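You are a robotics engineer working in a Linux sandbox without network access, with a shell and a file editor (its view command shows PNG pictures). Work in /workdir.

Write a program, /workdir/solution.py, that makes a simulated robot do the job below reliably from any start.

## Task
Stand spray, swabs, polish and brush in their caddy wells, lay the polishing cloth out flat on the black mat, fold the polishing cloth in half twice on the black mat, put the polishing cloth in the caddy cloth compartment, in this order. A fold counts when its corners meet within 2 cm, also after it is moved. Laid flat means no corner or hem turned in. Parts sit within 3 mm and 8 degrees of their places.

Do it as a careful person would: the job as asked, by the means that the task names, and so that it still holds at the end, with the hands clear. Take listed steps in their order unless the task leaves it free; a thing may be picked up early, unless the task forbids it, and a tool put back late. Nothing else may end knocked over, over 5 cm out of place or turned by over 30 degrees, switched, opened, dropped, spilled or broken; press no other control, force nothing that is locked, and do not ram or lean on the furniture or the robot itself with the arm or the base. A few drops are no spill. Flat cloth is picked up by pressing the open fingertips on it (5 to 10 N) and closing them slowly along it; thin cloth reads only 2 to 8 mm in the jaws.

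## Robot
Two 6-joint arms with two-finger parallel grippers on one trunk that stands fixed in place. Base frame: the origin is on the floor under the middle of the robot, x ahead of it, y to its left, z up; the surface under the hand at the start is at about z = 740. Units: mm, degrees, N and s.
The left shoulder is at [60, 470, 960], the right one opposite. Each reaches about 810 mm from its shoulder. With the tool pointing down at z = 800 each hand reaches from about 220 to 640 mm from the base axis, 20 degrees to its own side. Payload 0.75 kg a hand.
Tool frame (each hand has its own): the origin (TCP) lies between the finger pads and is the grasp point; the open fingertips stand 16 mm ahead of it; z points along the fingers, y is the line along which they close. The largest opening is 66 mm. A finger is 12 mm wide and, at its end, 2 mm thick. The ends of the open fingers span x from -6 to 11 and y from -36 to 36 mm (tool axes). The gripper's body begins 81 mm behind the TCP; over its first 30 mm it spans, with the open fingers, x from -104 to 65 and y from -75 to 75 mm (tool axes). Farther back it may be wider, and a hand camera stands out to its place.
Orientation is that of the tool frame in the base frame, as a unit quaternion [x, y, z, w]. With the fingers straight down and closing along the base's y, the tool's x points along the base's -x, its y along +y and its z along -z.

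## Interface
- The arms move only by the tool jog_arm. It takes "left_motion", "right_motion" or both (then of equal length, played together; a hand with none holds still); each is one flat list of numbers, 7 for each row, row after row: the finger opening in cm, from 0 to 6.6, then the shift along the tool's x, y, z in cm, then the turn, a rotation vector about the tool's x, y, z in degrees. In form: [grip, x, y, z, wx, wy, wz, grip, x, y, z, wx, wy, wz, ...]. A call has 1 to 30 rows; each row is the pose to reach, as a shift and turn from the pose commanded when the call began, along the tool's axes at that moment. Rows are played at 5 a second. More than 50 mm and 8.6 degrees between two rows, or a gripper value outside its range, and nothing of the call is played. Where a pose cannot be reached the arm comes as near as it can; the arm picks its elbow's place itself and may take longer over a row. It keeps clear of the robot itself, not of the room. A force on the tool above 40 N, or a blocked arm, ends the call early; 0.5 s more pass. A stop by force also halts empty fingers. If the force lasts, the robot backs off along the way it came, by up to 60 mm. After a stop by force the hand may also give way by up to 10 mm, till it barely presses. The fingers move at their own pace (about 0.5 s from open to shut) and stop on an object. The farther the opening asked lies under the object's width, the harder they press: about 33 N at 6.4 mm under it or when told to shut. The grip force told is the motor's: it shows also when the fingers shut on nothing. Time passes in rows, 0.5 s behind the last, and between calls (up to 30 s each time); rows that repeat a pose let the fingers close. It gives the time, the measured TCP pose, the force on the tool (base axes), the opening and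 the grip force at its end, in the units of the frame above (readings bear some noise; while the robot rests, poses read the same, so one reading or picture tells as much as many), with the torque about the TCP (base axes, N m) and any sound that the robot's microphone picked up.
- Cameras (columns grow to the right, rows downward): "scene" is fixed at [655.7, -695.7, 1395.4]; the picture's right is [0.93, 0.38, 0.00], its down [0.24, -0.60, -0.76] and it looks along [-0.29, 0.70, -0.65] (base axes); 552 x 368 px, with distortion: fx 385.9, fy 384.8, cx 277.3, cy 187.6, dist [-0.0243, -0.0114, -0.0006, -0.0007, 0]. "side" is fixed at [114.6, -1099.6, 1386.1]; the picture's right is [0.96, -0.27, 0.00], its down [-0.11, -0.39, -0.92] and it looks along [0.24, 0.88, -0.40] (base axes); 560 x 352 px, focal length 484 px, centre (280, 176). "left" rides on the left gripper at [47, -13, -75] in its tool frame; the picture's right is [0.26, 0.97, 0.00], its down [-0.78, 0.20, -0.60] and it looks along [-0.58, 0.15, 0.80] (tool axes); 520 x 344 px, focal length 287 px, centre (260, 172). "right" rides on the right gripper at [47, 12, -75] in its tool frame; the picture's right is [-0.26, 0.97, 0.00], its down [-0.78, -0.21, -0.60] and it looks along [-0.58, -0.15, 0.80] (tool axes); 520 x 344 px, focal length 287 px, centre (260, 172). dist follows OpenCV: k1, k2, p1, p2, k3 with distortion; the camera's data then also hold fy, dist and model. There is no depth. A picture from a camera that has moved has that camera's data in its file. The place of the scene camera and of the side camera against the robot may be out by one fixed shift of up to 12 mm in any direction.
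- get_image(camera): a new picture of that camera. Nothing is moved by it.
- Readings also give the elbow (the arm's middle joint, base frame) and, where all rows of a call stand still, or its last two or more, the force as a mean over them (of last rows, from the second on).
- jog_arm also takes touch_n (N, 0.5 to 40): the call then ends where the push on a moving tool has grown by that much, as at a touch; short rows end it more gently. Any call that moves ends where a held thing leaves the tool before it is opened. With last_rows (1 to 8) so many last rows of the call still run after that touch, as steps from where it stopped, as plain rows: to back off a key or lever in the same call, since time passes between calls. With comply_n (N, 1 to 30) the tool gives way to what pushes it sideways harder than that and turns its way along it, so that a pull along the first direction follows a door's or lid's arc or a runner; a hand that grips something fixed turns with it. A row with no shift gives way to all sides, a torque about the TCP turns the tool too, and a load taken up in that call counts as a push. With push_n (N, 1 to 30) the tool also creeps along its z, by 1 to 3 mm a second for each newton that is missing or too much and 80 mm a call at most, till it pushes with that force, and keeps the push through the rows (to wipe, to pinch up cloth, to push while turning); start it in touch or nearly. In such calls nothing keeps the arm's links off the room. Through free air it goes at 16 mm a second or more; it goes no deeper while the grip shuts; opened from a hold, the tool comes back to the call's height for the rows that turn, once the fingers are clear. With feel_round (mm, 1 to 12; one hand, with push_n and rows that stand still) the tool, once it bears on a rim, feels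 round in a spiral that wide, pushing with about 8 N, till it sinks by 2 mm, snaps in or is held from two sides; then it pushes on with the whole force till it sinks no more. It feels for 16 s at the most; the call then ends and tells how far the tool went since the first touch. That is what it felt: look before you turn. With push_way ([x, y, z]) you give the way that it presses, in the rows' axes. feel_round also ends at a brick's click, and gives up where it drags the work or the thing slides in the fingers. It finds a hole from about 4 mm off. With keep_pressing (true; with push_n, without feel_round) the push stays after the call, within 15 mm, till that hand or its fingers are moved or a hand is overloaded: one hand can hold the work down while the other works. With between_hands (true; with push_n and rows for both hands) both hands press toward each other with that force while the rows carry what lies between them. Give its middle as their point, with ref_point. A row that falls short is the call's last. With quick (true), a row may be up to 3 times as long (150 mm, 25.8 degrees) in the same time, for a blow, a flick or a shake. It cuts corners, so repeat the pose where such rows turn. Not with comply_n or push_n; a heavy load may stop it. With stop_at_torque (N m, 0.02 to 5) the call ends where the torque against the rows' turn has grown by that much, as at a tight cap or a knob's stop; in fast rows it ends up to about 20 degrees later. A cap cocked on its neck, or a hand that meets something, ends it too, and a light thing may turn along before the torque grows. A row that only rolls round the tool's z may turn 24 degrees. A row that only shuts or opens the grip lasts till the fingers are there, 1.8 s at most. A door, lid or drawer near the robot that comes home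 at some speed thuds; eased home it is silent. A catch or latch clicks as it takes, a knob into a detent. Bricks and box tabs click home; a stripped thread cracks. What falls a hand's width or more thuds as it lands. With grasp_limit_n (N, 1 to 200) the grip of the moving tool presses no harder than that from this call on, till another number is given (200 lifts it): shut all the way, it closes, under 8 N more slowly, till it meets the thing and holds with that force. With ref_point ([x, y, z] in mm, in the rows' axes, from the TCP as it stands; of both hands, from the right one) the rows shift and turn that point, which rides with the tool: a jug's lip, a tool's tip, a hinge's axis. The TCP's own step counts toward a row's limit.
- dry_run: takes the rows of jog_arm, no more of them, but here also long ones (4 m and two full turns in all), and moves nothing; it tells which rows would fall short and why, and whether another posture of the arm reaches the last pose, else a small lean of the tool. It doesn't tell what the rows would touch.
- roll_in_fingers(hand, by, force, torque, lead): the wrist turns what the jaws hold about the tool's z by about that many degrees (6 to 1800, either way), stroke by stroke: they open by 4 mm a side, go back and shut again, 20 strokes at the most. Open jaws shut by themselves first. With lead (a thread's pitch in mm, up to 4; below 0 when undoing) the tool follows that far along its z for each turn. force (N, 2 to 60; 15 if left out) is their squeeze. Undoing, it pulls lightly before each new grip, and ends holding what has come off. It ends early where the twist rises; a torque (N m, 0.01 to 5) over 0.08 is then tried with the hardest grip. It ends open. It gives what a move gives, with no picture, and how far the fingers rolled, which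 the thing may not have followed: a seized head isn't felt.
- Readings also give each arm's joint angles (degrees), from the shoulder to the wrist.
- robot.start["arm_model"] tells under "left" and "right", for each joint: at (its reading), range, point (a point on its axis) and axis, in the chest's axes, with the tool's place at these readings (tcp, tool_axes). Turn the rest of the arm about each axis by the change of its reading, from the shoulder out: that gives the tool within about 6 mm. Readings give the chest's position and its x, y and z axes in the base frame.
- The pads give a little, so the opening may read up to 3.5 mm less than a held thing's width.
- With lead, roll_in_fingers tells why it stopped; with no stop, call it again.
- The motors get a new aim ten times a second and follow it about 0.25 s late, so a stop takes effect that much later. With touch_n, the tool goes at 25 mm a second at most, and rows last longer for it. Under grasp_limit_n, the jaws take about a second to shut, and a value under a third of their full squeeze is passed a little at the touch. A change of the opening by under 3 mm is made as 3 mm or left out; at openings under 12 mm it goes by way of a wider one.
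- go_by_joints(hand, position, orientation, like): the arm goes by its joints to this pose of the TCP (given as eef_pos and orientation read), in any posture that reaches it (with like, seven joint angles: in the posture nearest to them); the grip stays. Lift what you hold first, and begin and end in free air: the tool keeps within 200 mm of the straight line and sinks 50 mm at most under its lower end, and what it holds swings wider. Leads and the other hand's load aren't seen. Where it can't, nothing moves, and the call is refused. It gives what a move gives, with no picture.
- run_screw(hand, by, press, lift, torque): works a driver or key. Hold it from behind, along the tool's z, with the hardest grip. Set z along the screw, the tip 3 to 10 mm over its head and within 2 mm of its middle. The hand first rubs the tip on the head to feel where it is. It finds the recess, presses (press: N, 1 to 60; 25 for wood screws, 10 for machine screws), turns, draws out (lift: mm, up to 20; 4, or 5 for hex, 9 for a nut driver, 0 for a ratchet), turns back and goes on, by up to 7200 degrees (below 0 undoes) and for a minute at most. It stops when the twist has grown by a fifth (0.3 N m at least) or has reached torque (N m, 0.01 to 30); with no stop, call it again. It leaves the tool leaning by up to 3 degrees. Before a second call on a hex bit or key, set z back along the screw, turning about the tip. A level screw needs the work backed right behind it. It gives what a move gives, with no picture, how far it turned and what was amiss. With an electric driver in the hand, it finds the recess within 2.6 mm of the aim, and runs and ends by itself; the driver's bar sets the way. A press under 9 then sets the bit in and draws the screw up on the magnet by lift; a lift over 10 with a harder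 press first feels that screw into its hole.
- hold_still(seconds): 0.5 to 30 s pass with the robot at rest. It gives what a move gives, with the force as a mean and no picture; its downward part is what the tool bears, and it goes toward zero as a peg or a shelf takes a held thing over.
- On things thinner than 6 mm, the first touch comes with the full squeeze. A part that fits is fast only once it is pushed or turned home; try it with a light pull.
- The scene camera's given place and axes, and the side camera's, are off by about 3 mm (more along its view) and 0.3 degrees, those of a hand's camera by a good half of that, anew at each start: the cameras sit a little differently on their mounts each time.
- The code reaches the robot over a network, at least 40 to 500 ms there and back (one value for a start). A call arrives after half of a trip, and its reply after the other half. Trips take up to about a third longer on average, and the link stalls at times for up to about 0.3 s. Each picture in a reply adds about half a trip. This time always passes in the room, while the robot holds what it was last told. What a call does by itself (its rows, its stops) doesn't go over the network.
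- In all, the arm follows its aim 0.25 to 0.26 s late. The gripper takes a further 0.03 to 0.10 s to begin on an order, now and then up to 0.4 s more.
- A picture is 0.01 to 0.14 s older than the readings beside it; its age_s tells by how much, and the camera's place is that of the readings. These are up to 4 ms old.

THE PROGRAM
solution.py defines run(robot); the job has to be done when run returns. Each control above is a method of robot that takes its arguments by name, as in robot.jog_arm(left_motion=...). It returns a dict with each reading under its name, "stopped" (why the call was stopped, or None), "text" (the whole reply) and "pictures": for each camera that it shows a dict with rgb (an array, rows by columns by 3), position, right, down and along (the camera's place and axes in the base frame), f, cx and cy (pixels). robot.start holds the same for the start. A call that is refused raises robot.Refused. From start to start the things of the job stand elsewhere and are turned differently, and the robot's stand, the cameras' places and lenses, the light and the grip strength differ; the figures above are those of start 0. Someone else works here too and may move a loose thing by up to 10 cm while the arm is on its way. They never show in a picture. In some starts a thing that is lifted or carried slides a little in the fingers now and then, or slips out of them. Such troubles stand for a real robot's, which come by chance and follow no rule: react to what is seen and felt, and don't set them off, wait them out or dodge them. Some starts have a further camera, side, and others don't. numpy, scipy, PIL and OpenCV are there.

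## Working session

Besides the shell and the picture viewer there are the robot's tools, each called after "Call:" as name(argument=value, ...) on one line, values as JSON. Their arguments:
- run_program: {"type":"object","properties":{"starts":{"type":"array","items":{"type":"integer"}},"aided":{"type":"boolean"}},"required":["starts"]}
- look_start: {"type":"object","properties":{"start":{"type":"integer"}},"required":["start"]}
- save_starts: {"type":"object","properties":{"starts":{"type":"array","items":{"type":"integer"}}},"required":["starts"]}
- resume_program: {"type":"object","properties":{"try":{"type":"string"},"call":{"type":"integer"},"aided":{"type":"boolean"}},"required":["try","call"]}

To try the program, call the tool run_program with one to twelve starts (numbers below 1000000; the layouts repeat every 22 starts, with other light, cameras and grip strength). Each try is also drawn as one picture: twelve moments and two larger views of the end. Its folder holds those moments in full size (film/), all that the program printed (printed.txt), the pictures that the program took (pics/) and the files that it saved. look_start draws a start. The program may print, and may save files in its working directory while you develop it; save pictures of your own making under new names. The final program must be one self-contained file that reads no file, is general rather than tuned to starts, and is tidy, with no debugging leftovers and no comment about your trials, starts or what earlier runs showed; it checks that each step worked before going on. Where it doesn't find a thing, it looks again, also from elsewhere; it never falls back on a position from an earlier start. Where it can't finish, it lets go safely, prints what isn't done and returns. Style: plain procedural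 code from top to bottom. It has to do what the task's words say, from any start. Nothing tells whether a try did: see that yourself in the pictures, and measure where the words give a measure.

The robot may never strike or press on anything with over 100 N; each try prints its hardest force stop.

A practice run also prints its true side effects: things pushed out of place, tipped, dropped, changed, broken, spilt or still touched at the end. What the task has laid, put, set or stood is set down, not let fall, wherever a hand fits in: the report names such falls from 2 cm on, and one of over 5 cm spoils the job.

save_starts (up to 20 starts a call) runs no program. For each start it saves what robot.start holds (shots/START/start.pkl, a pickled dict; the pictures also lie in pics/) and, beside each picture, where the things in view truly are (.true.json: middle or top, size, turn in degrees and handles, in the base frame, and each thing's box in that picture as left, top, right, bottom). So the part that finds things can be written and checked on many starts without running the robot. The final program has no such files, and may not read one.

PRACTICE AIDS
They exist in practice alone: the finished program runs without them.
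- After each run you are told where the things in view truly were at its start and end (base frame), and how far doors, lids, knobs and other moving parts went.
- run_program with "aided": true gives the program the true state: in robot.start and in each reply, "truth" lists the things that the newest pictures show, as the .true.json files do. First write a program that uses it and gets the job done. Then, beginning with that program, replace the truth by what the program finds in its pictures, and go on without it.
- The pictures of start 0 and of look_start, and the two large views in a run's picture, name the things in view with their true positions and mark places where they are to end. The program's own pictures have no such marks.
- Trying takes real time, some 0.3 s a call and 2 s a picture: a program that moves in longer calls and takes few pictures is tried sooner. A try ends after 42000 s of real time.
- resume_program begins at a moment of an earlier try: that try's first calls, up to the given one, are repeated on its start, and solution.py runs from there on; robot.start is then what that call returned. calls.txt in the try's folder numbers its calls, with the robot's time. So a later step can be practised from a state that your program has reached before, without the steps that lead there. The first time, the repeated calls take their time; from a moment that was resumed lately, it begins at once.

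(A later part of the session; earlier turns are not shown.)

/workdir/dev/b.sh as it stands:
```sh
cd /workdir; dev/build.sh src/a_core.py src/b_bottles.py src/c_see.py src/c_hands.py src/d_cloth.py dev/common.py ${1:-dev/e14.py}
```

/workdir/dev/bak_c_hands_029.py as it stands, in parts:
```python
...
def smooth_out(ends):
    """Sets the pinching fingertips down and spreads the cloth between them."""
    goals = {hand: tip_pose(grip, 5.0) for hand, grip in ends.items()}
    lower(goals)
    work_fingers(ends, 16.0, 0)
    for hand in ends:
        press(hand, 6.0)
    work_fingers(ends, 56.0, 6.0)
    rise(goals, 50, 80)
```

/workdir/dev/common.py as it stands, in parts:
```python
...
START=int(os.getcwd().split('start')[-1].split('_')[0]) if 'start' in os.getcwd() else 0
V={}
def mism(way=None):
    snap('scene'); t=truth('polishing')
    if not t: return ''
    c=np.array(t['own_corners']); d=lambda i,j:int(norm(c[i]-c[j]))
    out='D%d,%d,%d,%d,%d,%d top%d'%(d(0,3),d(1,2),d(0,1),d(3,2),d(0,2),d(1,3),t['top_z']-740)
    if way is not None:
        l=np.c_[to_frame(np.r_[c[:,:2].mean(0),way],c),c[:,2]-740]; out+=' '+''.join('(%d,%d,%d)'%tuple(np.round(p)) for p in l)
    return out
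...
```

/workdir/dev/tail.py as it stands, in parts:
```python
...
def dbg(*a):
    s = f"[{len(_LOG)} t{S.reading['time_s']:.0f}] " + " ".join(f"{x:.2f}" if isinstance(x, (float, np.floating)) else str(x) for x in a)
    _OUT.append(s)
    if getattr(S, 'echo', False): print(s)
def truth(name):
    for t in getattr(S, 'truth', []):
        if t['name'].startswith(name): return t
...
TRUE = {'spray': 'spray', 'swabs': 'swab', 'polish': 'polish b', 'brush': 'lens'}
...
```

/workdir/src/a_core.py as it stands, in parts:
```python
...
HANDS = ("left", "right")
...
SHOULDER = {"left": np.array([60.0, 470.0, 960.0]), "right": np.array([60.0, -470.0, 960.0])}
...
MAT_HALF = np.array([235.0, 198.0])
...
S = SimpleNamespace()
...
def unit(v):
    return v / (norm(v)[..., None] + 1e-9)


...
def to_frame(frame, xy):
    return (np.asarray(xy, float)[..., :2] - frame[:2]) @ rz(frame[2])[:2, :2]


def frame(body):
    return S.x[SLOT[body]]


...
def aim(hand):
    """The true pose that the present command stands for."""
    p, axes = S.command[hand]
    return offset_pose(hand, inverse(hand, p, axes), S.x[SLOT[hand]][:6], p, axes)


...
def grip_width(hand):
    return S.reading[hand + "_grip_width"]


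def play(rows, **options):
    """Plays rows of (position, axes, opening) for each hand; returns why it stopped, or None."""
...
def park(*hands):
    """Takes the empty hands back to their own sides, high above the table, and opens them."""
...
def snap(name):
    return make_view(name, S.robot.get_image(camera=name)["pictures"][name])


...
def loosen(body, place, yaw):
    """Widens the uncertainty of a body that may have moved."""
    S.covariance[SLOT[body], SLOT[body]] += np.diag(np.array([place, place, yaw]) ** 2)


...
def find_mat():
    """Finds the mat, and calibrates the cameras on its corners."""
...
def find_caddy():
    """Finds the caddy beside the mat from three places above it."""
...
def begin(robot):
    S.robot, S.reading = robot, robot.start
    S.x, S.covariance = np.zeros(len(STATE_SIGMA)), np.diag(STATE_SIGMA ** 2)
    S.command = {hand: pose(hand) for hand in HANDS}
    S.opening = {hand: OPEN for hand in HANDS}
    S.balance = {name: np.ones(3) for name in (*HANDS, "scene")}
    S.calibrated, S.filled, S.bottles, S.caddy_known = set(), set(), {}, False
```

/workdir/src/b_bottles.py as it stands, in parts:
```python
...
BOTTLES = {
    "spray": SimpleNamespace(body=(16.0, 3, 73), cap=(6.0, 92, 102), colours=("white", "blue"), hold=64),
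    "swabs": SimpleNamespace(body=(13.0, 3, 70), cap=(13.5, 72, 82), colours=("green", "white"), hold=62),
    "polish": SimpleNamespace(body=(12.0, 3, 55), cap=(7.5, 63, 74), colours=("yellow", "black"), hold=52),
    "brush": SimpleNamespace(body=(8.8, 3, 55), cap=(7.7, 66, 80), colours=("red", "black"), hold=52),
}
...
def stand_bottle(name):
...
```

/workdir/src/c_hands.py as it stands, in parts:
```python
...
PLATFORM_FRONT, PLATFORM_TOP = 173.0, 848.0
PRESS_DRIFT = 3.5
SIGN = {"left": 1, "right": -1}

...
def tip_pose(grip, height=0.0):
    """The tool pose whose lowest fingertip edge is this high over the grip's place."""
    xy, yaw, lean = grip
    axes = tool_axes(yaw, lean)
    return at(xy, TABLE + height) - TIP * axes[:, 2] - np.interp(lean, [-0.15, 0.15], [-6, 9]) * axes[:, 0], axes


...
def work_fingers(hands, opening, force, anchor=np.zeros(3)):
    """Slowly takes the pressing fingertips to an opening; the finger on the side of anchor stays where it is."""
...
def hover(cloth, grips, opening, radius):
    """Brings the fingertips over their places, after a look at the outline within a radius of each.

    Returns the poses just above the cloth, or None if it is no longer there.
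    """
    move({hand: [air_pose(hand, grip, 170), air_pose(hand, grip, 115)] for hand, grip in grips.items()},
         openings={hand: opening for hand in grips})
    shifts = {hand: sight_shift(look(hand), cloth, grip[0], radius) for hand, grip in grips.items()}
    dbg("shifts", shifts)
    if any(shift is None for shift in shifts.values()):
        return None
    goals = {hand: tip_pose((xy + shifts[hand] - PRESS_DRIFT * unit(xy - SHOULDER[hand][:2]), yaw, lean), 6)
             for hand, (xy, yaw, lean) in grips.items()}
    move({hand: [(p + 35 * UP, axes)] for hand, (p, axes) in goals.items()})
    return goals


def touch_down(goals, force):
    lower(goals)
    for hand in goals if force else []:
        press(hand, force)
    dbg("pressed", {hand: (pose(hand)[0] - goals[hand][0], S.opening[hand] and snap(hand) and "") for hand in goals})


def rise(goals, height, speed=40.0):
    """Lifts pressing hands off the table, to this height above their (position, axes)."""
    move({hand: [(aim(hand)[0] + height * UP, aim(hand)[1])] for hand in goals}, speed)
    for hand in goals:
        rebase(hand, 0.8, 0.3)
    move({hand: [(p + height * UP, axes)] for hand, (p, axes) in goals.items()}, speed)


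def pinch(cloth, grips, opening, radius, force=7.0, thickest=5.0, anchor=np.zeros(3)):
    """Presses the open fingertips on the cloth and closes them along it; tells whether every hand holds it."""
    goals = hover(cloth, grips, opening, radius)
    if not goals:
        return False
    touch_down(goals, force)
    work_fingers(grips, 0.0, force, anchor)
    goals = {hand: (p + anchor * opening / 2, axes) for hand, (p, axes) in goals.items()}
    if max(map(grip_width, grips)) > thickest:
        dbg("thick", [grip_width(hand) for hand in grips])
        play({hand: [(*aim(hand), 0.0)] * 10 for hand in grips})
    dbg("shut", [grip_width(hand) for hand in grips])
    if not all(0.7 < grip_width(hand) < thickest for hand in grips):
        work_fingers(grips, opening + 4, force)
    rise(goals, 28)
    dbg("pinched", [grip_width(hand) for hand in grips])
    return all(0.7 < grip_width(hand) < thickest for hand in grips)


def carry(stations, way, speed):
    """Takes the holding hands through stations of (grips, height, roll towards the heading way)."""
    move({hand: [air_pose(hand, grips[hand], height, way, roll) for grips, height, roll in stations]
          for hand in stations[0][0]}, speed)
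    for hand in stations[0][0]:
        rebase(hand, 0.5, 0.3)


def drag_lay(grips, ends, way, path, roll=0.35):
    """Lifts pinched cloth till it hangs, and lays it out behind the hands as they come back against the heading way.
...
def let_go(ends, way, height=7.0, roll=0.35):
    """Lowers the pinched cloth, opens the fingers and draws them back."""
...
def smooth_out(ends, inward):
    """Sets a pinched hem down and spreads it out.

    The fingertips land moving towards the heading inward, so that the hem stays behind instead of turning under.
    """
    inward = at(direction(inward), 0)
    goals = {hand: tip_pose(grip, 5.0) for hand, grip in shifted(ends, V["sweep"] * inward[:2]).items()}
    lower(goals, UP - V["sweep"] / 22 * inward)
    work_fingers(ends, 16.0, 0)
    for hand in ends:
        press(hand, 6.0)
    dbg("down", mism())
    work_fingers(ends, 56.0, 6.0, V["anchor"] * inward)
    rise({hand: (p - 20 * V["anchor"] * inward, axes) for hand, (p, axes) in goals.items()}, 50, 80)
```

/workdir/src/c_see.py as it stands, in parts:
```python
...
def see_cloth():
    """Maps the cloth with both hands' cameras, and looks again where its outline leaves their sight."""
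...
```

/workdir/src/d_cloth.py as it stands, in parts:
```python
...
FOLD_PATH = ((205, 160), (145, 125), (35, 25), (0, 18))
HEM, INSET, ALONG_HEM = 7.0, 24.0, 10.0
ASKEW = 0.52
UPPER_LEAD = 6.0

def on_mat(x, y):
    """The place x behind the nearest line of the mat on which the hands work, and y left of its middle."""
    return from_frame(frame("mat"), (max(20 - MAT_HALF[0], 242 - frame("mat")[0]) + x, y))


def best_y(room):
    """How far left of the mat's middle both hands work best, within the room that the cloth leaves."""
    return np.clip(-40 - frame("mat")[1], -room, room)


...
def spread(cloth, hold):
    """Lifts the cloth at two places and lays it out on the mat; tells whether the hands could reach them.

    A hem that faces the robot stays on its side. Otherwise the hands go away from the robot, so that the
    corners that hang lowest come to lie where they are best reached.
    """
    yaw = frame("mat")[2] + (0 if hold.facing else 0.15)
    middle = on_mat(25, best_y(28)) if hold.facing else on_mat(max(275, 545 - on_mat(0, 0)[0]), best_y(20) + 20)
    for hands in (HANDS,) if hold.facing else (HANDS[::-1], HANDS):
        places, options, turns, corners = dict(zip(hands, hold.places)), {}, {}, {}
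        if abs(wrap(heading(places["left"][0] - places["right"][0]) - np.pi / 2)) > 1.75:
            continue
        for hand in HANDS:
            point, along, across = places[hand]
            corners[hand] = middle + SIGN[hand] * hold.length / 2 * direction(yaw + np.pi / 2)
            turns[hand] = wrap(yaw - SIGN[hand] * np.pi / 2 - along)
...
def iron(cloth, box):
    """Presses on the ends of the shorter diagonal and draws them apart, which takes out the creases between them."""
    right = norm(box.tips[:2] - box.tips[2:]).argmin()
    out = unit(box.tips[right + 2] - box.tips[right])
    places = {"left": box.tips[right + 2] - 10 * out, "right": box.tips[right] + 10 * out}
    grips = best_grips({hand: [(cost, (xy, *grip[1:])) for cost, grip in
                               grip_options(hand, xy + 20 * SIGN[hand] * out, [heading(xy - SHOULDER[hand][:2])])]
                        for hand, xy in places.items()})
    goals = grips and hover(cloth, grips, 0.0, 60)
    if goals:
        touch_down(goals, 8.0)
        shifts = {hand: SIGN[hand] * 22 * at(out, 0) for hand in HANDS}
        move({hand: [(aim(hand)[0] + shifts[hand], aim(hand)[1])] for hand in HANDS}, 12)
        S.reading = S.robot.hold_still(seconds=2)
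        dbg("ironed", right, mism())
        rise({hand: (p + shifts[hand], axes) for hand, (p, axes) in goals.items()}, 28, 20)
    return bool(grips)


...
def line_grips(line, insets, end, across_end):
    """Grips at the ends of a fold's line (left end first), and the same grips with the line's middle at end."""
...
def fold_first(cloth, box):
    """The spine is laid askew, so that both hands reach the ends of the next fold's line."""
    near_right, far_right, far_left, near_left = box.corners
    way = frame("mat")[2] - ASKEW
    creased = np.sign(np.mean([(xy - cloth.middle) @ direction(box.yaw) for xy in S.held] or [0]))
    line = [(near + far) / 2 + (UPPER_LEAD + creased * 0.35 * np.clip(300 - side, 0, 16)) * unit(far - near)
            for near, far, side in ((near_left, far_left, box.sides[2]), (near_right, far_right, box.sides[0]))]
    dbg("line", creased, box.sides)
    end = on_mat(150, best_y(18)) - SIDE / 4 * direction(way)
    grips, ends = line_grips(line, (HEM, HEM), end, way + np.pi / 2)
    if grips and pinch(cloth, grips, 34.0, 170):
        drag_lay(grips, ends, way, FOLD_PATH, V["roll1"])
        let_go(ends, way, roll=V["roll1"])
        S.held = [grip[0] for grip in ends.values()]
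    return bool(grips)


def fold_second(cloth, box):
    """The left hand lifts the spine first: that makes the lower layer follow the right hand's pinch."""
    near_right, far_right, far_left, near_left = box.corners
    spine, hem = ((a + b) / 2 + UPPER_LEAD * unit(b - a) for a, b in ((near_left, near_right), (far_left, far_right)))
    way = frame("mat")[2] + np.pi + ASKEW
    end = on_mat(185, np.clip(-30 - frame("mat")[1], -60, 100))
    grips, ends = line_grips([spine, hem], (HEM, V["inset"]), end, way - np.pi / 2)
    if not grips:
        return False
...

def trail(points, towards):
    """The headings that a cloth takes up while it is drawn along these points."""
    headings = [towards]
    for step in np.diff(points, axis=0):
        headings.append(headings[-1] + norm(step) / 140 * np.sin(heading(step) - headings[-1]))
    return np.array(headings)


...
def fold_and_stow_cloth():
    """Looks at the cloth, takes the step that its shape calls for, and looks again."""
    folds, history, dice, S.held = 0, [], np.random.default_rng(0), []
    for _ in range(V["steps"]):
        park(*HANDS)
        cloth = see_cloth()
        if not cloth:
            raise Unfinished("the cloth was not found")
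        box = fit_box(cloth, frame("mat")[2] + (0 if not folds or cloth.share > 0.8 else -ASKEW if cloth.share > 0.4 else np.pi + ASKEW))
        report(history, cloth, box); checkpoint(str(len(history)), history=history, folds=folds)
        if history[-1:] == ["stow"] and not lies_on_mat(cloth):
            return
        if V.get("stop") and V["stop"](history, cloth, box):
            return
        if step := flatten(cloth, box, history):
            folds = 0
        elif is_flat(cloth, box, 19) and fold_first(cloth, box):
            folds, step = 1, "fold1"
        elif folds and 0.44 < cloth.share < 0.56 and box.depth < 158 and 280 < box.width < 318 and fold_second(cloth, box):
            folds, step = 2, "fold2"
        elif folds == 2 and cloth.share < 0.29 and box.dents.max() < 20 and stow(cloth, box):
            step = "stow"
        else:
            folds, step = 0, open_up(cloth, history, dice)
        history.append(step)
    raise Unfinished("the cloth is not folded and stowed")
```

```bash
cd /workdir && cat src/b_bottles.py && cat dev/t_tex.py dev/f2.py dev/sum.py dev/t_mock.py
```

```text
# ---------------------------------------------------------------- finding the bottles

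# body and cap: radius, lowest and highest point of the cylinder; hold: height of the grasp point
BOTTLES = {
    "spray": SimpleNamespace(body=(16.0, 3, 73), cap=(6.0, 92, 102), colours=("white", "blue"), hold=64),
    "swabs": SimpleNamespace(body=(13.0, 3, 70), cap=(13.5, 72, 82), colours=("green", "white"), hold=62),
    "polish": SimpleNamespace(body=(12.0, 3, 55), cap=(7.5, 63, 74), colours=("yellow", "black"), hold=52),
    "brush": SimpleNamespace(body=(8.8, 3, 55), cap=(7.7, 66, 80), colours=("red", "black"), hold=52),
}
# the mix of red, green and blue in which each colour stands out from table, mat and caddy
INK = {"white": (0, 0, 1), "blue": (-1, 0, 1), "green": (-1, 1, 0), "yellow": (0, 1, -1), "red": (1, -1, 0),
       "black": (0, -1, 0)}


def colour_map(view, colour):
    """How much each pixel has this colour, from 0 to 1."""
    r, g, b = np.moveaxis(view.rgb / view.light[..., None], -1, 0)
    if colour == "blue":
        return ramp(b - g, 0.22, 0.38) * ramp(b - r, 0.35, 0.55)
    if colour == "green":
        return ramp(g - np.maximum(r, b), 0.25, 0.5)
    if colour == "yellow":
        return ramp(g - b, 0.44, 0.62) * ramp(-np.abs(r - g - 0.3), -0.4, -0.28)
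    if colour == "red":
        return ramp(r - g, 0.42, 0.7) * ramp(b - g, -0.5, -0.38)
    if colour == "black":
        return ramp(-view.light, -160, -125) * ramp(-view.colourful, -0.5, -0.33)
    return ramp(view.light, 125, 160) * ramp(-view.colourful, -0.38, -0.25)


def bottle_evidence(view, name, feet, axis):
    """For each foot: how well the picture shows this bottle there, and how much of it is in sight."""
    bottle = BOTTLES[name]
    body, cap = (colour_map(view, colour) for colour in bottle.colours)
    if name == "spray":
        body = np.maximum(body, cap)
    height = (view.p - feet) @ axis
    towards = view.p - feet - height[:, None] * axis
    distance, towards = norm(towards), unit(towards)
    side = np.cross(axis, towards)

    def share(image, places, hiding):
        h, t, s = np.array(places, float).T[..., None]
        pixels = project(view, feet + h[..., None] * axis + t[..., None] * towards + s[..., None] * side)
        seen = sample(view.free, pixels, 0)
        for radius, low, top in hiding:
            for level in np.linspace(low, top, 4):
                way = (level - h) / (height - h)
                seen = seen * ((way < 0) | (np.hypot(t + way * (distance - t), s * (1 - way)) > radius + 1))
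        return (sample(image, pixels) * seen).sum(0) / np.maximum(seen.sum(0), 1), seen.mean(0)

    radius, _, top = bottle.body
    heights = np.linspace(18, top - 4, 6)
    inner, seen = share(body, [(h, t * radius, s * radius) for h in heights
                               for t, s in ((0.7, -0.6), (0.9, 0), (0.7, 0.6))], [bottle.cap])
    outer, _ = share(body, [(h, 0, s * (radius + 5)) for h in heights for s in (-1, 1)]
                     + [(0, radius + 6, 0), (0, radius + 12, 0)], [bottle.body, bottle.cap])
    radius, _, top = bottle.cap
    crown, cap_seen = share(cap, [(top - 2, *(radius * 0.6 * direction(a))) for a in range(6)], [])
    return np.sqrt(np.maximum(inner - outer, 0) * (0.05 + 0.95 * crown)), seen * cap_seen


def search_bottle(views, name, centre=(450, 150), half=(290, 470), lying=False):
    """The best score, foot and axis for a bottle standing or lying in an area of the table."""
    radius, _, top = BOTTLES[name].body
    middles = at(table_grid(centre, half, 3.0).reshape(-1, 2), TABLE + (radius if lying else top / 2))
    coloured = sum(sample(colour_map(view, colour), project(view, middles), 0) for view in views
                   for colour in BOTTLES[name].colours if colour != "black")
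    x, y = to_frame(frame("mat"), middles).T
    middles = middles[(coloured > 0.4) & (x > -280) & (y < 560)]
    axes = at(direction(np.radians(np.arange(0, 360, 10))).T, 0) if lying else UP[None]
    best = (0.0, None, None)
    for axis in axes if len(middles) else []:
        feet = middles - axis * top / 2
        fits, seen = np.moveaxis([bottle_evidence(view, name, feet, axis) for view in views], 1, 0)
        score = (fits * seen).sum(0) / (seen.sum(0) + 0.2)
        if score.max() > best[0]:
            best = (score.max(), feet[score.argmax()], axis)
    dbg("search", name, lying, *best)
    return best


def bottle_outline(name, foot, axis, eye):
    """Points on the silhouette of body and cap as seen from eye, the way along it and the way into it."""
    towards = eye - foot - ((eye - foot) @ axis) * axis
    distance, towards = norm(towards), unit(towards)
    side = np.cross(axis, towards)
    rows = []
    for (radius, low, top), end in ((BOTTLES[name].body, 1), (BOTTLES[name].cap, -1)):
        angle = np.arccos(min(radius / distance, 0.95))
        for sign in (-1, 1):
            outward = np.cos(angle) * towards + sign * np.sin(angle) * side
            rows += [(foot + h * axis + radius * outward, axis, -outward) for h in np.linspace(low + 2, top - 2, 10 + 5 * end)]
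        for angle in np.linspace(-1.1, 1.1, 13):
            outward = end * (np.cos(angle) * towards + np.sin(angle) * side)
            rim = foot + (1.5 if end > 0 else top - 0.3) * axis + (radius - 0.2) * outward
            rows.append((rim, np.cross(axis, outward), -outward))
    return np.moveaxis(np.array(rows), 1, 0)


def fit_bottle(view, name, foot, axis, shifts, turns, spans=(6, 4, 2.5)):
    """Fits a bottle's silhouette. The rows of shifts and turns span one sigma of its freedom.

    The turns are about the grasp point. Returns foot, axis and the share of the outline that fits.
    """
    freedom = np.array([np.r_[v, 0, 0, 0] for v in shifts] + [np.r_[0, 0, 0, v] for v in turns])
    hold = BOTTLES[name].hold
    body, cap = (view.rgb @ INK[colour] for colour in BOTTLES[name].colours)

    def placed(v):
        change = v @ freedom
        turned = rot(change[3:]) @ axis
        return foot + change[:3] + hold * (axis - turned), turned

    x = np.zeros(len(freedom))
    for span in spans:
        points, tangents, inward = bottle_outline(name, *placed(x), view.p)
        pixels = project(view, points)
        normals = unit((project(view, points + tangents) - pixels)[:, ::-1] * [-1, 1])
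        normals *= np.sign(((project(view, points + inward) - pixels) * normals).sum(1))[:, None]
        offsets = np.arange(-span - 3, span + 3.1, 0.5)
        lines = pixels[:, None] + normals[:, None] * offsets[:, None]
        free = sample(view.free, lines) > 0.99
        profiles = np.r_[sample(body, lines[:43]), sample(cap, lines[43:])]
        found, shift = strongest_step(profiles, free[:, :-12] & free[:, 12:], offsets, 10)
        edges = pixels + normals * shift[:, None]

        def residual(v):
            return ((project(view, bottle_outline(name, *placed(v), view.p)[0]) - edges) * normals).sum(1)[found]

        x, _ = robust_fit(residual, x, np.zeros(len(x)), np.eye(len(x)), span / 2, span / 3)
    return (*placed(x), (np.abs(residual(x)) < 1.5).sum() / max(free[:, 6:-6].all(1).sum(), 20))


def sight_bottle(view, name, reach=130):
    """Updates a standing bottle's place from one picture; tells whether it was seen."""
    score, *found = search_bottle([view], name, S.bottles[name][0][:2], (reach, reach))
    if score > 0.4:
        foot, axis, quality = fit_bottle(view, name, *found, 3 * np.eye(3)[:2], [])
        dbg("sight", name, foot, quality, truth(TRUE[name]) and truth(TRUE[name])["centre"])
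        S.bottles[name] = (foot, axis) if quality > 0.4 else found
    return score > 0.4


def survey():
    """Looks over the table until every bottle that is not in its well has been seen."""
    names = [name for name in BOTTLES if name not in S.filled]
    views = []
    for x, yaw in ((320, 0.0), (450, -0.5), (290, -1.2), (580, None)):
        views += [calibrate(snap_at("left", at((x, y), TABLE + 30), 340, yaw, 0.36)) for y in range(420, -90, -100)]
        best = {name: search_bottle(views, name) for name in names}
        for name in names:
            if best[name][0] < 0.55:
                best[name] = max(best[name], search_bottle(views, name, lying=True), key=lambda option: option[0])
            S.bottles[name] = best[name][1:] if best[name][0] > 0.25 else None
        if min(option[0] for option in best.values()) > 0.5:
            return


# ---------------------------------------------------------------- standing the bottles in their wells

def well_rim(name):
    return at(from_frame(frame("caddy"), WELLS[name][:2]), CADDY_TOP)


def other_bottles(name):
    """Place, radius and top of every other bottle."""
    return [(place[0][:2], BOTTLES[other].body[0], place[0][2] + BOTTLES[other].cap[2] * place[1][2])
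            for other, place in S.bottles.items() if other != name and place]


def grasp_axes(name, point):
    """The most upright reachable tool axes that keep the open fingers away from the other bottles."""
    outward = heading(point - SHOULDER["left"])
    best = (-np.inf, None)
    for turn in np.radians(np.arange(-75, 76, 7.5)):
        for lean in np.radians(np.arange(0, 41, 4)):
            axes = tool_axes(outward + turn, lean)
            if all(reachable("left", point + rise * UP, axes) for rise in (0, 50, 110)):
                room = 25.0
                for xy, radius, top in other_bottles(name):
                    x, y = np.abs(to_frame(np.r_[point[:2], outward + turn], xy))
                    spread = BOTTLES[name].body[0] + 16 + 0.45 * max(top + TIP - point[2], 0)
                    room = min(room, norm(np.maximum([x - 18, y - spread], 0)) - radius)
                best = max(best, (room - 4 * abs(turn) - 60 * lean, axes), key=lambda option: option[0])
                break
    return best[1]


def creep(hand, goal, axes, step=4.0, free_above=0.0):
    """Goes straight down in short steps while working off the sideways error.

    Below the height free_above it ends where the hand no longer follows; tells whether it arrived.
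    """
    height = pose(hand)[0][2]
    while height > goal[2] + 0.01:
        height = max(height - step, goal[2])
        free = pose(hand)[0][2] > free_above
        lag = pose(hand)[0][2] - aim(hand)[0][2]
        rebase(hand, np.array([0.7, 0.7, 0.7 * free]), 0.3 * free)
        if go(hand, at(goal, height), axes, speed=5 * step + 5) or (not free and lag > 7):
            return False
    return abs(pose(hand)[0][2] - goal[2]) < 4


def pick_standing(name):
    """Takes a standing bottle; returns its foot and axis in the tool's frame, or None."""
    bottle = BOTTLES[name]
    opening = min(2 * bottle.body[0] + 26, OPEN)
    for _ in range(4):
        foot = S.bottles[name][0]
        point = foot + bottle.hold * UP
        axes = grasp_axes(name, point)
        if axes is None:
            return None
        above = max([TABLE + bottle.cap[2]] + [top for xy, _, top in other_bottles(name) if norm(xy - foot[:2]) < 110])
        back = -35 * direction(heading(-axes[:, 0]))
        travel("left", at(point[:2] + back, above + 45), axes, TABLE + 150, opening=OPEN)
        if not sight_bottle(look("left"), name):
            return None
        if norm(S.bottles[name][0] - foot) > 20:
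            continue
        foot = S.bottles[name][0]
        go("left", at(foot, above + 30), axes, 120, opening)
        settle({"left": (at(foot, above + 30), axes)}, 2.5, 2)
        if not sight_bottle(look("left"), name, 24) or norm(S.bottles[name][0] - foot) > 8:
            continue
        point = S.bottles[name][0] + bottle.hold * UP
        if go("left", point + 16 * UP, axes, 70):
            go("left", at(point, above + 45))
            continue
        creep("left", point, axes, 8)
        settle({"left": (point, axes)}, 1.8, 2)
        set_grip("left", 2 * bottle.body[0] + 6, 2)
        set_grip("left", 0, 4)
        p, axes = pose("left")
        dbg("grip", name, grip_width("left"), p - point, S.reading["left_finger_force"])
        if holding(name):
            in_tool = axes.T @ (S.bottles[name][0] - p)
            return in_tool - [0, (in_tool + bottle.hold * axes[2])[1], 0], axes[2]
        set_grip("left", opening)
        go("left", at(point, above + 45))
    return None


def holding(name):
    return -6 < grip_width("left") - 2 * BOTTLES[name].body[0] < 3


def carry_route(name, start, end):
    """A short way for a bottle's foot that stays low and clear of the other bottles."""
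    best = (np.inf, None, None)
    for via in [(start + end) / 2] + list(table_grid((start + end) / 2, (150, 150), 30).reshape(-1, 2)):
        route = np.r_[np.linspace(start, via, 20), np.linspace(via, end, 20)]
        height = CADDY_TOP + 32
        for xy, radius, top in other_bottles(name):
            if norm(route - xy).min() < min(radius + 44, norm(start - xy) - 1, norm(end - xy) - 1):
                height = max(height, top + 28)
        cost = norm(via - start) + norm(end - via) + 5 * height + 1000 * (not 220 < norm(via - SHOULDER["left"][:2]) < 570)
        best = min(best, (cost, via, height), key=lambda option: option[0])
    return best[1:]


def upright_axes(held, yaw):
    """Tool axes that hold the bottle upright, with the fingers closing across the heading yaw."""
    up = held[1]
    across = unit(np.array([0.0, 1.0, 0.0]) - up[1] * up)
    return rz(yaw) @ np.array([np.cross(across, up), across, up])


def measure_held(name, held):
    """Looks at the bottle in the hand and at the caddy; returns the bottle's foot and axis in the tool's frame."""
    view = look("left")
    p, axes = pose("left")
    fits = []
    for slide, swing in [(0, 0)] + [(slide, swing) for slide in (0, 7, 14, 21) for swing in (0, -0.15, 0.15)]:
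        turn = ry(swing)
        fits.append(fit_bottle(view, name, p + axes @ turn @ (held[0] - slide * held[1]), axes @ turn @ held[1],
                               axes.T * [[3], [1.5], [3]], axes.T[:2] * [[0.015], [0.04]], (10, 6, 4, 2.5)))
        if fits[0][2] > 0.7:
            break
    foot, axis, quality = max(fits, key=lambda fit: fit[2])
    dbg("held", name, axes.T @ (foot - p), axes.T @ axis * 57, quality, len(fits), view.hits, "off", foot - well_rim(name), truth(TRUE[name]))
    return (axes.T @ (foot - p), axes.T @ axis) if quality > 0.5 else held


def insert(name, held):
    """Carries the held bottle to its well and stands it in; tells whether it went home."""
    p, axes = pose("left")
    start = (p + axes @ held[0])[:2]
    via, height = carry_route(name, start, well_rim(name)[:2])
    yaw = frame("caddy")[2]
    first, last = aim("left")[1], upright_axes(held, yaw)
    middle = rot(rotvec(last @ first.T) / 2) @ first
    for xy, turned in ((start, first), (via, middle), (well_rim(name), last)):
        go("left", at(xy, height + 6) - turned @ held[0], turned, 130)
        if not holding(name):
            return False
        rebase("left", 0.5, 0.3)
    for _ in range(3):
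        for gap in (30, 12, 3):
            axes = upright_axes(held, yaw)
            goal = well_rim(name) + gap * UP - axes @ held[0]
            if pose("left")[0][2] > goal[2] + 24:
                go("left", goal + 14 * UP, axes, 70)
            creep("left", goal, axes, 6 if gap > 10 else 3, free_above=goal[2] - gap + 10)
            held = measure_held(name, held)
        goal = well_rim(name) - axes @ held[0]
        if not creep("left", goal - 14 * UP, axes, 3, free_above=goal[2] + 10):
            dbg("blocked", pose("left")[0] - goal, S.reading["left_wrist_force"])
            feel = {"feel_round": 4} if pose("left")[0][2] > goal[2] - 5 else {}
            play({"left": [(*aim("left"), 0)] * 8}, push_n=7, push_way=[float(v) for v in -axes[2]], **feel)
            rebase("left")
        dbg("sunk", pose("left")[0] - goal, S.reading["left_wrist_force"])
        loosen("caddy", 1.5, 0.01)
        if pose("left")[0][2] < goal[2] - 8 and norm((pose("left")[0] - goal)[:2]) < 7.5:
            creep("left", at(pose("left")[0], goal[2] - 30), axes, 4, free_above=np.inf)
            dbg("home", pose("left")[0] - goal, S.reading["left_wrist_force"], truth(TRUE[name]))
            return True
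        go("left", goal + 30 * UP, axes, 70)
        held = measure_held(name, held)
        if not holding(name):
            return False
        if norm(held[1] - first.T @ UP) > 0.09:
            break
    stand_back(name, held, (start, via), height, heading(-first[:, 0]))
    return False


def stand_back(name, held, route, height, yaw):
    """Stands the held bottle on the table where it came from."""
    axes = upright_axes(held, yaw)
    for xy in (well_rim(name), *route[::-1]):
        go("left", at(xy, height + 6) - axes @ held[0], axes, 130)
        rebase("left", 0.5, 0.3)
    goal = at(route[0], TABLE) - axes @ held[0]
    creep("left", goal - 8 * UP, axes, 4, free_above=goal[2] + 4)


def seated(name):
    """Looks whether the bottle stands on the floor of its well."""
    seat = at(well_rim(name), CADDY_FLOOR)
    view = calibrate(snap_at("left", seat + 40 * UP, 230, frame("caddy")[2] - 0.9, row=-0.15))
    foot, _, quality = fit_bottle(view, name, seat, UP, np.diag([0.7, 0.7, 5.0]), [])
    shown = bottle_evidence(view, name, seat[None], UP)[0][0]
    dbg("seated", name, foot - seat, quality, shown, truth(TRUE[name]), truth("disc") and truth("disc")["centre"])
    return shown > 0.12 and quality > 0.33 and foot[2] < seat[2] + 4


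def stand_bottle(name):
    for _ in range(6):
        if not S.bottles.get(name):
            survey()
        held = S.bottles[name] and S.bottles[name][1][2] > 0.5 and pick_standing(name)
        home = held and insert(name, held)
        rebase("left", np.array([0.7, 0.7, 0.5]))
        go("left", aim("left")[0], opening=2 * BOTTLES[name].body[0] + 22)
        go("left", at(aim("left")[0], TABLE + 170), speed=120)
        set_grip("left", OPEN, 2)
        if home and seated(name):
            S.filled.add(name)
            S.bottles[name] = (at(well_rim(name), CADDY_FLOOR), UP)
            return
        dbg("RETRY", name, held, home, truth(TRUE[name]))
        S.bottles[name] = None
    raise Unfinished(f"the {name} would not go into its well")
"""t_tex.py rundirs: where the pressed fingertips are on the cloth's texture, against the hover picture"""
import sys,re,cv2,numpy as np
np.set_printoptions(precision=1,suppress=True)
sys.path.insert(0,'/workdir/dev'); from replay import *
G={'dbg':lambda *a:0}; exec(open('/workdir/src/a_core.py').read()+open('/workdir/src/c_see.py').read(),G); S=G['S']
for d in sys.argv[1:]:
    L=re.sub(r'np\.float64\(([-\d.]+)\)',r'\1',open(d+'/dbg.txt').read()).split('\n'); see=[i for i,l in enumerate(L) if '] SEE ' in l]; N=lambda l:int(l[1:l.index(' ')])
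    for a,b in zip(see,see[1:]):
        if 'SEE fold' not in L[b]: continue
        k0=N(next(l for l in L[a:b] if '] shifts' in l)); out=d[5:]+' '+L[b].split()[3]
        for hand in G['HANDS']:
            l=next(l for l in L[a:b] if '] pressed' in l and hand in l); pr=np.array([float(x) for x in re.findall(r'-?\d+\.?\d*',l[l.index(hand):])[:2]])
            v0=list(views_of(d,G,(hand,),span=(k0-1,k0)))[-1][1]; _,v1,r,_=list(views_of(d,G,(hand,),span=(N(l)-1,N(l))))[-1]
            S.reading=r; p,ax=G['pose'](hand); tip=p+16*ax[:,2]; v1.p=v1.p+[0,0,741+0.1*0-(tip[2]+min(-6*ax[2,0],9*ax[2,0]))]
            grid=G['table_grid'](tip[:2],(60,60),0.5); ims=[]
            for v in (v0,v1):
                px=G['project'](v,G['at'](grid,741)); m=cv2.erode(((G['sample'](v.free,px)>0.99)&(G['sample'](G['cloth_colour'](v),px)>0.5)).astype(np.float32),np.ones((9,9)))
                I=np.log(G['sample'](v.light,px)+1); f=lambda s:cv2.GaussianBlur(I*m,(0,0),s)/(cv2.GaussianBlur(m,(0,0),s)+1e-6); ims.append((np.clip(f(2)-f(7),-.02,.02)*m).astype(np.float32))
            c=cv2.matchTemplate(ims[0],ims[1][20:-20,20:-20],cv2.TM_CCORR); i=np.array(np.unravel_index(c.argmax(),c.shape))
            out+=f' | {hand[0]} pr {pr} tex {(i-20)/2} q{(c.max()-c.mean())/c.std():.1f} z{tip[2]-740:.1f}'
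        print(out)
"""f2.py rundirs: details of second folds"""
import re,sys,numpy as np
for f in sorted(sys.argv[1:],key=lambda d:(d.split('_')[0],int(d.split('start')[-1].split('_')[0]))):
    L=re.sub(r'np\.float64\(([-\d.]+)\)',r'\1',open(f+'/dbg.txt').read()).split('\n')
    see=[i for i,l in enumerate(L) if '] SEE ' in l]
    v=''.join(l[l.index('{'):].replace("'",'').replace(': ','=').replace(', ',',') for l in L if '] variant' in l)
    for a,b in zip(see,see[1:]):
        if 'SEE fold2' in L[b]:
            g=lambda k:[l[l.index(']')+3+len(k):] for l in L[a:b] if '] '+k in l]
            z=lambda s:''.join(re.findall(r'\(-?\d+,-?\d+,-?\d+\)',s))
            pr=re.findall(r'-?\d+\.?\d*',''.join(g('pressed')))
            print(f.split('start')[-1],v,'pr',[round(float(x)) for x in pr],g('shut'),'\n   hang',g('hang')[0].split(']')[0],z(g('hang')[0]),'lay',z(g('lay')[0]),'end',z(L[b].split('|')[0]))
"""sum.py rundirs: one line per cloth step (env X = more line kinds)"""
import sys,re,os
for d in sorted(sys.argv[1:],key=lambda d:(d.split('_')[0],int(d.split('start')[-1].strip('/')))):
    L=open(d+'/dbg.txt').read().split('\n')
    v=[l[l.index('{'):].replace("'",'').replace(': ','=').replace(', ',',') for l in L if '] variant' in l]
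    out=f"== {d[5:]} {v[0] if v else ''} {L[-2]} {L[-4][-60:] if 'Error' in L[-4] or 'Unfin' in L[-4] else ''}"; on=False
    for l in L:
        l=re.sub(r'np\.float64\(([-\d.]+)\)',r'\1',l)
        if '] SEE ' in l: on=True; out+='\n '+l[1:l.index(' ')]+' '+l[l.index('SEE')+4:l.index('|')+1]
        elif on and l.startswith('[') and '] ' in l:
            w=l[l.index(']')+2:].strip()
            if w.startswith('REPLY'):
                w='LOST'+re.search(r'\((\w)',w)[1] if 'held thing left' in w else 'OOR' if 'out of reach' in w else w[6:50]
                if not out.endswith(w+';'): out+=' '+w+';'
            elif w.startswith('corners'): pass
            elif w.split()[0] in ('shut','thick','TRY')+tuple(os.environ.get('X','').split()) or (w.startswith('shifts') and 'None' in w):
                out+=' '+w.replace(', ',',').replace('  ',' ')[:110]+';'
            elif w.startswith('wiped'): out+=' '+w[:7]+';'
    print(out)
"""offline check of the cloth stage: perfect arms, drawn pictures, scripted cloth"""
exec(open('dev/mock.py').read())
import cv2,time,traceback
OUT={}
for s,n,lo,edge,*_ in pickle.load(open('view/corners.pkl','rb')): OUT.setdefault(int(s),[]).append(edge)
CAM={'left':([47,-13,-75],[0.26,0.97,0],[-0.78,0.2,-0.6],[-0.58,0.15,0.8]),'right':([47,12,-75],[-0.26,0.97,0],[-0.78,-0.21,-0.6],[-0.58,-0.15,0.8])}
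for st in [int(a) for a in sys.argv[1:]] or [0,2,3,9,11,17,20]:
    os.getcwd=lambda:f'start{st}'
    G={}; exec(compile(open('/workdir/solution.py').read(),'sol','exec'),G); m,T=setup(G,st); S=G['S']; print('==',st); t0=time.time()
    W={'poly':OUT.get(st,OUT[0])[0]}
    def fm(): t=T['black mat']; S.x[30:33]=[*t['top'][:2],np.radians(t['yaw']+90)]; S.x[33:36]=[*G['from_frame'](S.x[30:33],(0,345)),S.x[32]]
    def get_image(camera):
        pic=dict(m.start['pictures'][camera])
        if camera in CAM:
            p,a=m.P[camera]; pic.update(position=p+a@CAM[camera][0],**{k:a@v for k,v in zip(('right','down','along'),CAM[camera][1:])})
        v=G['make_view'](camera,pic); im=np.full(pic['rgb'].shape,70,np.uint8); poly=W['poly']
        poly=np.concatenate([np.linspace(a,b,8) for a,b in zip(poly,np.roll(poly,-1,0))])
        cv2.fillPoly(im,[np.int32(G['project'](v,G['at'](poly,742)).clip(-5000,5000)*16)],(110,180,240),shift=4); pic['rgb']=im
        return {'pictures':{camera:pic}}
    m.get_image=get_image
    def rect(xy,yaw,d,w): return G['from_frame'](np.r_[xy,yaw],[(0,-w/2),(d,-w/2),(d,w/2),(0,w/2)])
    def hook(name,after):
        f=G[name]
        def g(*a,**k):
            r=f(*a,**k); after(r,*a); return r
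        G[name]=g
    def laid(r,grips,ends,way,path,*a):
        mid=np.mean([e[0] for e in ends.values()],0); L=path[0][0]
        print('   laid',L,{h:(np.round(g[0]),np.round(np.degrees(g[1:]))) for h,g in grips.items()})
        W['poly']=rect(mid-6*G['direction'](way),way,*(((272,296) if len(G['_OUT'])%2 else (286,296)) if L>300 else (149,149) if len(ends)==1 or np.linalg.norm(ends['left'][0]-ends['right'][0])<200 else (149,297)))
    hook('drag_lay',laid)
    hook('stow',lambda r,*a:(print('   stow',r,[o for o in G['_OUT'] if 'route' in o][-1][8:]),W.update(poly=rect(G['from_frame'](S.x[33:36],(-75,-40)),S.x[35],150,150))))
    hook('pull',lambda r,*a:r and (print('   pull'),W.update(poly=OUT.get(st,OUT[0])[1])))
    hook('draw_flat',lambda r,*a:r and (print('   draw',G['_OUT'][-4][-150:] if 0 else [o for o in G['_OUT'] if 'draw_flat' in o][-1].replace('array','')[10:]),W.update(poly=rect(G['on_mat'](25,15),S.x[32],297,297))))
    G.update(calibrate=lambda v:v,find_mat=fm,tcloth=lambda:0,mism=lambda *a:'',find_caddy=lambda:0,stand_bottle=lambda n:0,checkpoint=lambda *a,**k:0)
    m.r['text']=''
    try: G['_run'](m)
    except Exception as e: print('  EXC',repr(e),[f.lineno for f in traceback.extract_tb(e.__traceback__)])
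    print('   t',int(m.r['time_s']),'calls',m.n,'cpu',int(time.time()-t0)); open('view/mock.txt','w').write('\n'.join(G['_OUT']))
if os.environ.get('SHOW'):
    W['poly']=rect(G['on_mat'](25,15),S.x[32],297,297); cl=G['see_cloth'](); print(cl.share,len(cl.unseen),len(cl.views))
    cv2.imwrite('view/a.png',np.hstack([(v.rgb*(0.5+0.5*v.free[...,None]))[::2,::2,::-1] for v in cl.views[:4]]))
```

```bash
cd /workdir && python3 dev/f2.py runs/030_* | cut -c1-260
```

```text
1 {two=lift,anchor=0} pr [2, 1, -4, 3, -2, -4] ['[4.8, 8.0]'] 
   hang [4.4, 7.0 (8,53,25)(44,55,45)(-19,-32,2)(-33,-76,1) lay (-6,43,1)(-16,59,1)(35,-35,1)(-13,-67,1) end (-5,43,1)(-13,60,1)(35,-37,1)(-17,-66,1)
2 {two=58.0,anchor=1} pr [2, -4, -3, 4, 3, -2] ['[3.3, 8.1]'] 
   hang [3.3, 4.4 (-9,-4,27)(17,17,58)(3,11,53)(-12,-24,13) lay (3,-8,1)(-14,17,5)(-15,15,1)(26,-23,2) end (1,-7,1)(-13,15,5)(-13,14,1)(25,-22,2)
3 {two=34.0,anchor=0} pr [0, 1, -4, 1, 1, -2] ['[2.8, 2.8]'] 
   hang [2.8, 2.5 (-7,31,16)(26,54,42)(25,-49,1)(-44,-36,1) lay (-5,35,2)(-22,54,1)(53,-46,3)(-26,-43,1) end (-9,36,2)(-24,52,1)(56,-42,2)(-24,-46,1)
4 {two=58.0,anchor=1} pr [1, -4, -5, 2, 3, -2] ['[8.5, 8.8]'] 
   hang [3.7, 8.7 (-11,29,27)(25,32,44)(10,-21,1)(-24,-40,1) lay (-17,48,2)(-13,38,3)(37,-30,1)(-7,-56,1) end (-17,48,2)(-12,37,3)(37,-29,1)(-8,-56,1)
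6 {two=lift,anchor=0} pr [1, 0, -1, 3, -4, -5] ['[2.5, 4.4]'] 
   hang [2.5, 4.1 (-17,2,26)(22,2,56)(12,-6,51)(-17,1,22) lay (7,-2,1)(-9,2,10)(-10,-2,7)(12,1,3) end (6,-1,1)(-9,2,10)(-9,-1,8)(12,0,3)
7 {two=58.0,anchor=1} pr [2, 0, -4, 0, 1, -6] ['[5.0, 3.6]'] 
   hang [5.0, 3.6 (-13,-4,29)(15,11,61)(13,4,41)(-14,-10,27) lay (0,-6,1)(-11,8,6)(4,6,1)(8,-8,3) end (0,-5,1)(-9,7,6)(4,5,1)(5,-7,3)
8 {two=34.0,anchor=0} pr [1, 0, -4, 1, 0, -2] ['[2.5, 3.7]'] 
   hang [2.5, 3.5 (-21,-13,18)(24,12,62)(15,11,51)(-18,-9,19) lay (7,-13,2)(-13,15,4)(-10,15,1)(16,-17,11) end (6,-12,2)(-11,15,4)(-9,15,1)(15,-17,10)
9 {two=58.0,anchor=1} pr [3, -3, -4, 1, 1, -3] ['[5.1, 4.3]'] 
   hang [3.5, 4.3 (-11,0,28)(20,8,59)(4,3,39)(-13,-11,25) lay (2,-4,1)(-15,11,13)(1,3,1)(11,-11,4) end (1,-3,1)(-13,11,13)(1,3,1)(11,-11,4)
10 {two=lift,anchor=0} pr [0, -1, -2, 2, -4, -3] ['[1.9, 8.0]'] 
   hang [1.9, 3.4 (-10,-6,28)(24,13,64)(5,15,57)(-18,-22,12) lay (5,-12,1)(-15,18,2)(-17,18,1)(27,-24,3) end (2,-12,1)(-12,19,2)(-15,19,1)(24,-26,3)
11 {two=58.0,anchor=1} pr [1, 0, -4, 1, 1, -1] ['[4.2, 4.5]'] 
   hang [4.0, 4.5 (-9,-7,28)(20,15,57)(3,14,51)(-14,-22,14) lay (4,-9,3)(-13,16,5)(-13,17,4)(22,-24,1) end (5,-10,3)(-14,16,6)(-13,17,4)(22,-23,1)
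13 {two=34.0,anchor=0} pr [3, -4, -4, 1, 0, -2] ['[3.0, 3.5]'] 
   hang [3.0, 3.2 (-13,-7,15)(20,11,46)(5,9,38)(-13,-13,11) lay (2,-6,1)(-10,13,3)(-9,8,2)(17,-14,4) end (1,-6,1)(-9,11,5)(-9,8,3)(16,-13,4)
17 {two=lift,anchor=1} pr [-1, 0, -4, 2, -3, -4] ['[2.2, 3.8]'] 
   hang [2.2, 3.8 (-18,-2,27)(22,11,60)(13,-6,27)(-17,-3,24) lay (-2,-9,1)(-22,15,1)(12,-1,2)(12,-6,1) end (-5,-7,1)(-19,18,3)(12,-4,2)(11,-7,2)
```

```bash
cd /workdir && cp src/c_hands.py dev/bak_c_hands_030.py && cp src/d_cloth.py dev/bak_d_cloth_030.py && python3 - <<'E'
import re
p='src/c_hands.py'; s=open(p).read()
s=s.replace("PRESS_DRIFT = 3.5\n","")
s=s.replace('''    goals = {hand: tip_pose((xy + shifts[hand] - PRESS_DRIFT * unit(xy - SHOULDER[hand][:2]), yaw, lean), 6)
             for hand, (xy, yaw, lean) in grips.items()}''','''    goals = {hand: tip_pose((xy + shifts[hand], yaw, lean), 6) for hand, (xy, yaw, lean) in grips.items()}''')
a=s.index("def pinch("); b=s.index("def carry(")
s=s[:a]+'''def pinch(cloth, grips, opening, radius, force=7.0, thickest=5.0, anchor=np.zeros(3), doubled=()):
    """Presses the open fingertips on the cloth and closes them along it; tells whether every hand holds it.

    The hands in doubled have to hold two layers.
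    """
    def holds():
        return all((3.0 if hand in doubled else 0.7) < grip_width(hand) < thickest for hand in grips)

    goals = hover(cloth, grips, opening, radius)
    if not goals:
        return False
    touch_down(goals, force)
    work_fingers(grips, 0.0, force, anchor)
    goals = {hand: (p + anchor * opening / 2, axes) for hand, (p, axes) in goals.items()}
    if max(map(grip_width, grips)) > thickest:
        dbg("thick", [grip_width(hand) for hand in grips])
        play({hand: [(*aim(hand), 0.0)] * 10 for hand in grips})
    dbg("shut", [grip_width(hand) for hand in grips])
    if not holds():
        work_fingers(grips, opening + 6, force)
    rise(goals, 28)
    dbg("pinched", [grip_width(hand) for hand in grips])
    return all(0.7 < grip_width(hand) < thickest for hand in grips)


'''+s[b:]
s=s.replace('V["sweep"]','14').replace(', 6.0, V["anchor"] * inward)',', 6.0)').replace('''    rise({hand: (p - 20 * V["anchor"] * inward, axes) for hand, (p, axes) in goals.items()}, 50, 80)''','''    rise(goals, 50, 80)''')
open(p,'w').write(s)
p='src/d_cloth.py'; s=open(p).read()
s=s.replace("HEM, INSET, ALONG_HEM = 7.0, 24.0, 10.0","HEM, INSET, ALONG_HEM = 5.0, 23.0, 8.0").replace("UPPER_LEAD = 6.0","UPPER_LEAD = 5.0")
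s=s.replace('''def best_y(room):
    """How far left of the mat's middle both hands work best, within the room that the cloth leaves."""
    return np.clip(-40 - frame("mat")[1], -room, room)''','''def best_y():
    """How far left of the mat's middle both hands work best, with the fingers clear of the caddy."""
    return np.clip(-40 - frame("mat")[1], -25, 10)''')
s=s.replace("best_y(28)","best_y()").replace("best_y(20) + 20","best_y() + 20").replace("on_mat(150, best_y(18))","on_mat(150, -12)")
s=s.replace("box.tips[right + 2] - 10 * out","box.tips[right + 2] - 9 * out").replace("box.tips[right] + 10 * out","box.tips[right] + 9 * out")
a=s.index("def fold_second("); b=s.index("def trail(")
s=s[:a]+'''def fold_second(cloth, box, attempt):
    """The left hand takes the spine and the right hand both layers of the open edge; returns the step's name."""
    near_right, far_right, far_left, near_left = box.corners
    lead = V["lead"] + (0, -3, 3)[attempt % 3]
    spine = (near_left + near_right) / 2 + UPPER_LEAD * unit(near_right - near_left)
    hem = (far_left + far_right) / 2 + lead * unit(far_right - far_left)
    way = frame("mat")[2] + np.pi + ASKEW
    end = on_mat(185, np.clip(-30 - frame("mat")[1], -60, 60))
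    grips, ends = line_grips([spine, hem], (HEM, V["inset"]), end, way - np.pi / 2)
    if not grips:
        return None
    if not pinch(cloth, grips, V["two"], 170, 5.0, 6.0, doubled=["right"]):
        return "miss"
    dbg("half", [grip_width(hand) for hand in HANDS], snap("left") and "", mism())
    drag_lay(grips, ends, way, FOLD_PATH, V["roll2"])
    let_go(ends, way, roll=V["roll2"])
    S.held = [grip[0] for grip in ends.values()]
    return "fold2"


'''+s[b:]
s=s.replace('''box.width < 318 and fold_second(cloth, box):
            folds, step = 2, "fold2"''','''box.width < 318 and (step := fold_second(cloth, box, history.count("miss"))):
            folds = 2''')
s=s.replace("        cloth = see_cloth()\n",'        loosen("caddy", 3, 0.02)\n        cloth = see_cloth()\n')
open(p,'w').write(s)
E
cat > dev/e14.py <<'E'
STARTS=[23,25,26,28,29,30,32,33,35,37,39,40]
def variant(k):
    V.update(steps=11,taut=12,roll1=0.6,roll2=0.5,two=[58.0,58.0,35.0][k%3],inset=11.0,lead=[5,3][k//3%2])
    V['stop']=lambda h,c,b: h[-1:]==['fold2'] and not (c.share<0.29 and b.dents.max()<20)
    dbg('variant',{k:V[k] for k in ('two','lead')})
def run(robot):
    begin(robot); variant(STARTS.index(START))
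    park(*HANDS); find_mat(); find_caddy(); snap('scene')
    near={n:truth(TRUE[n]) and (np.abs(to_frame(frame('mat'),truth(TRUE[n])['centre']))<MAT_HALF+45).all() for n in BOTTLES}
    for n in BOTTLES:
        if near[n]: stand_bottle(n)
    fold_and_stow_cloth()
E
sh dev/b.sh; grep -n "V\[" src/*.py | cut -c1-150; python3 dev/t_mock.py 23 25 33 2>&1 | cut -c1-220 | head -40
```

```text
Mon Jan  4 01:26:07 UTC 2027
src/d_cloth.py:209:    taut = norm(box.tips[:2] - box.tips[2:]).min() > SIDE * np.sqrt(2) - V["taut"] and box.sides.min() > SIDE - 14
src/d_cloth.py:241:        drag_lay(grips, ends, way, FOLD_PATH, V["roll1"])
src/d_cloth.py:242:        let_go(ends, way, roll=V["roll1"])
src/d_cloth.py:250:    lead = V["lead"] + (0, -3, 3)[attempt % 3]
src/d_cloth.py:255:    grips, ends = line_grips([spine, hem], (HEM, V["inset"]), end, way - np.pi / 2)
src/d_cloth.py:258:    if not pinch(cloth, grips, V["two"], 170, 5.0, 6.0, doubled=["right"]):
src/d_cloth.py:261:    drag_lay(grips, ends, way, FOLD_PATH, V["roll2"])
src/d_cloth.py:262:    let_go(ends, way, roll=V["roll2"])
src/d_cloth.py:306:    for _ in range(V["steps"]):
src/d_cloth.py:316:        if V.get("stop") and V["stop"](history, cloth, box):
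== 23
   pull
   laid 360 {'left': (array([309.,  30.]), array([-65.,   0.])), 'right': (array([ 457., -206.]), array([133.,   0.]))}
   draw raw_flat 65.97 {'left': (([-46. , 133.9]), ([65.8, -3.8])), 'right': (([ -14. , -133.9]), ([65.8, -5.9]))}
   laid 205 {'left': (array([467.,  88.]), array([-94.,   0.])), 'right': (array([ 448., -199.]), array([86.,  0.]))}
  EXC Unfinished('the cloth is not folded and stowed') [37, 1674, 1642]
   t 438 calls 266 cpu 8
== 25
   pull
   laid 360 {'left': (array([309.,  30.]), array([-65.,   0.])), 'right': (array([ 457., -206.]), array([132.,   0.]))}
   draw raw_flat 65.66 {'left': (([-14. , 134.4]), ([65.6,  6.3])), 'right': (([ -14. , -134.4]), ([65.2,  5.1]))}
   laid 205 {'left': (array([446., 124.]), array([-85.,   0.])), 'right': (array([ 471., -162.]), array([95.,  0.]))}
  EXC Unfinished('the cloth is not folded and stowed') [37, 1674, 1642]
   t 429 calls 262 cpu 8
== 33
   pull
   laid 360 {'left': (array([309.,  30.]), array([-65.,   0.])), 'right': (array([ 457., -206.]), array([132.,   0.]))}
   draw raw_flat 65.79 {'left': (([-30. , 134.1]), ([65.9, -2.4])), 'right': (([ -14. , -134.1]), ([65.5, -4.2]))}
   laid 205 {'left': (array([442.,  75.]), array([-93.,   0.])), 'right': (array([ 426., -211.]), array([87.,  0.]))}
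  EXC Unfinished('the cloth is not folded and stowed') [37, 1674, 1642]
   t 430 calls 260 cpu 8
```

```bash
cd /workdir && grep -n "grip_width" dev/mock.py | cut -c1-200
```

```text
23:                    s.r.update({h+'_eef_pos':list(p),h+'_orientation':list(R.from_matrix(a).as_quat()),h+'_joint angles':[qq[0],qq[1],0,*qq[2:]],h+'_grip_width':max(r[0]*10,2.0)})
```

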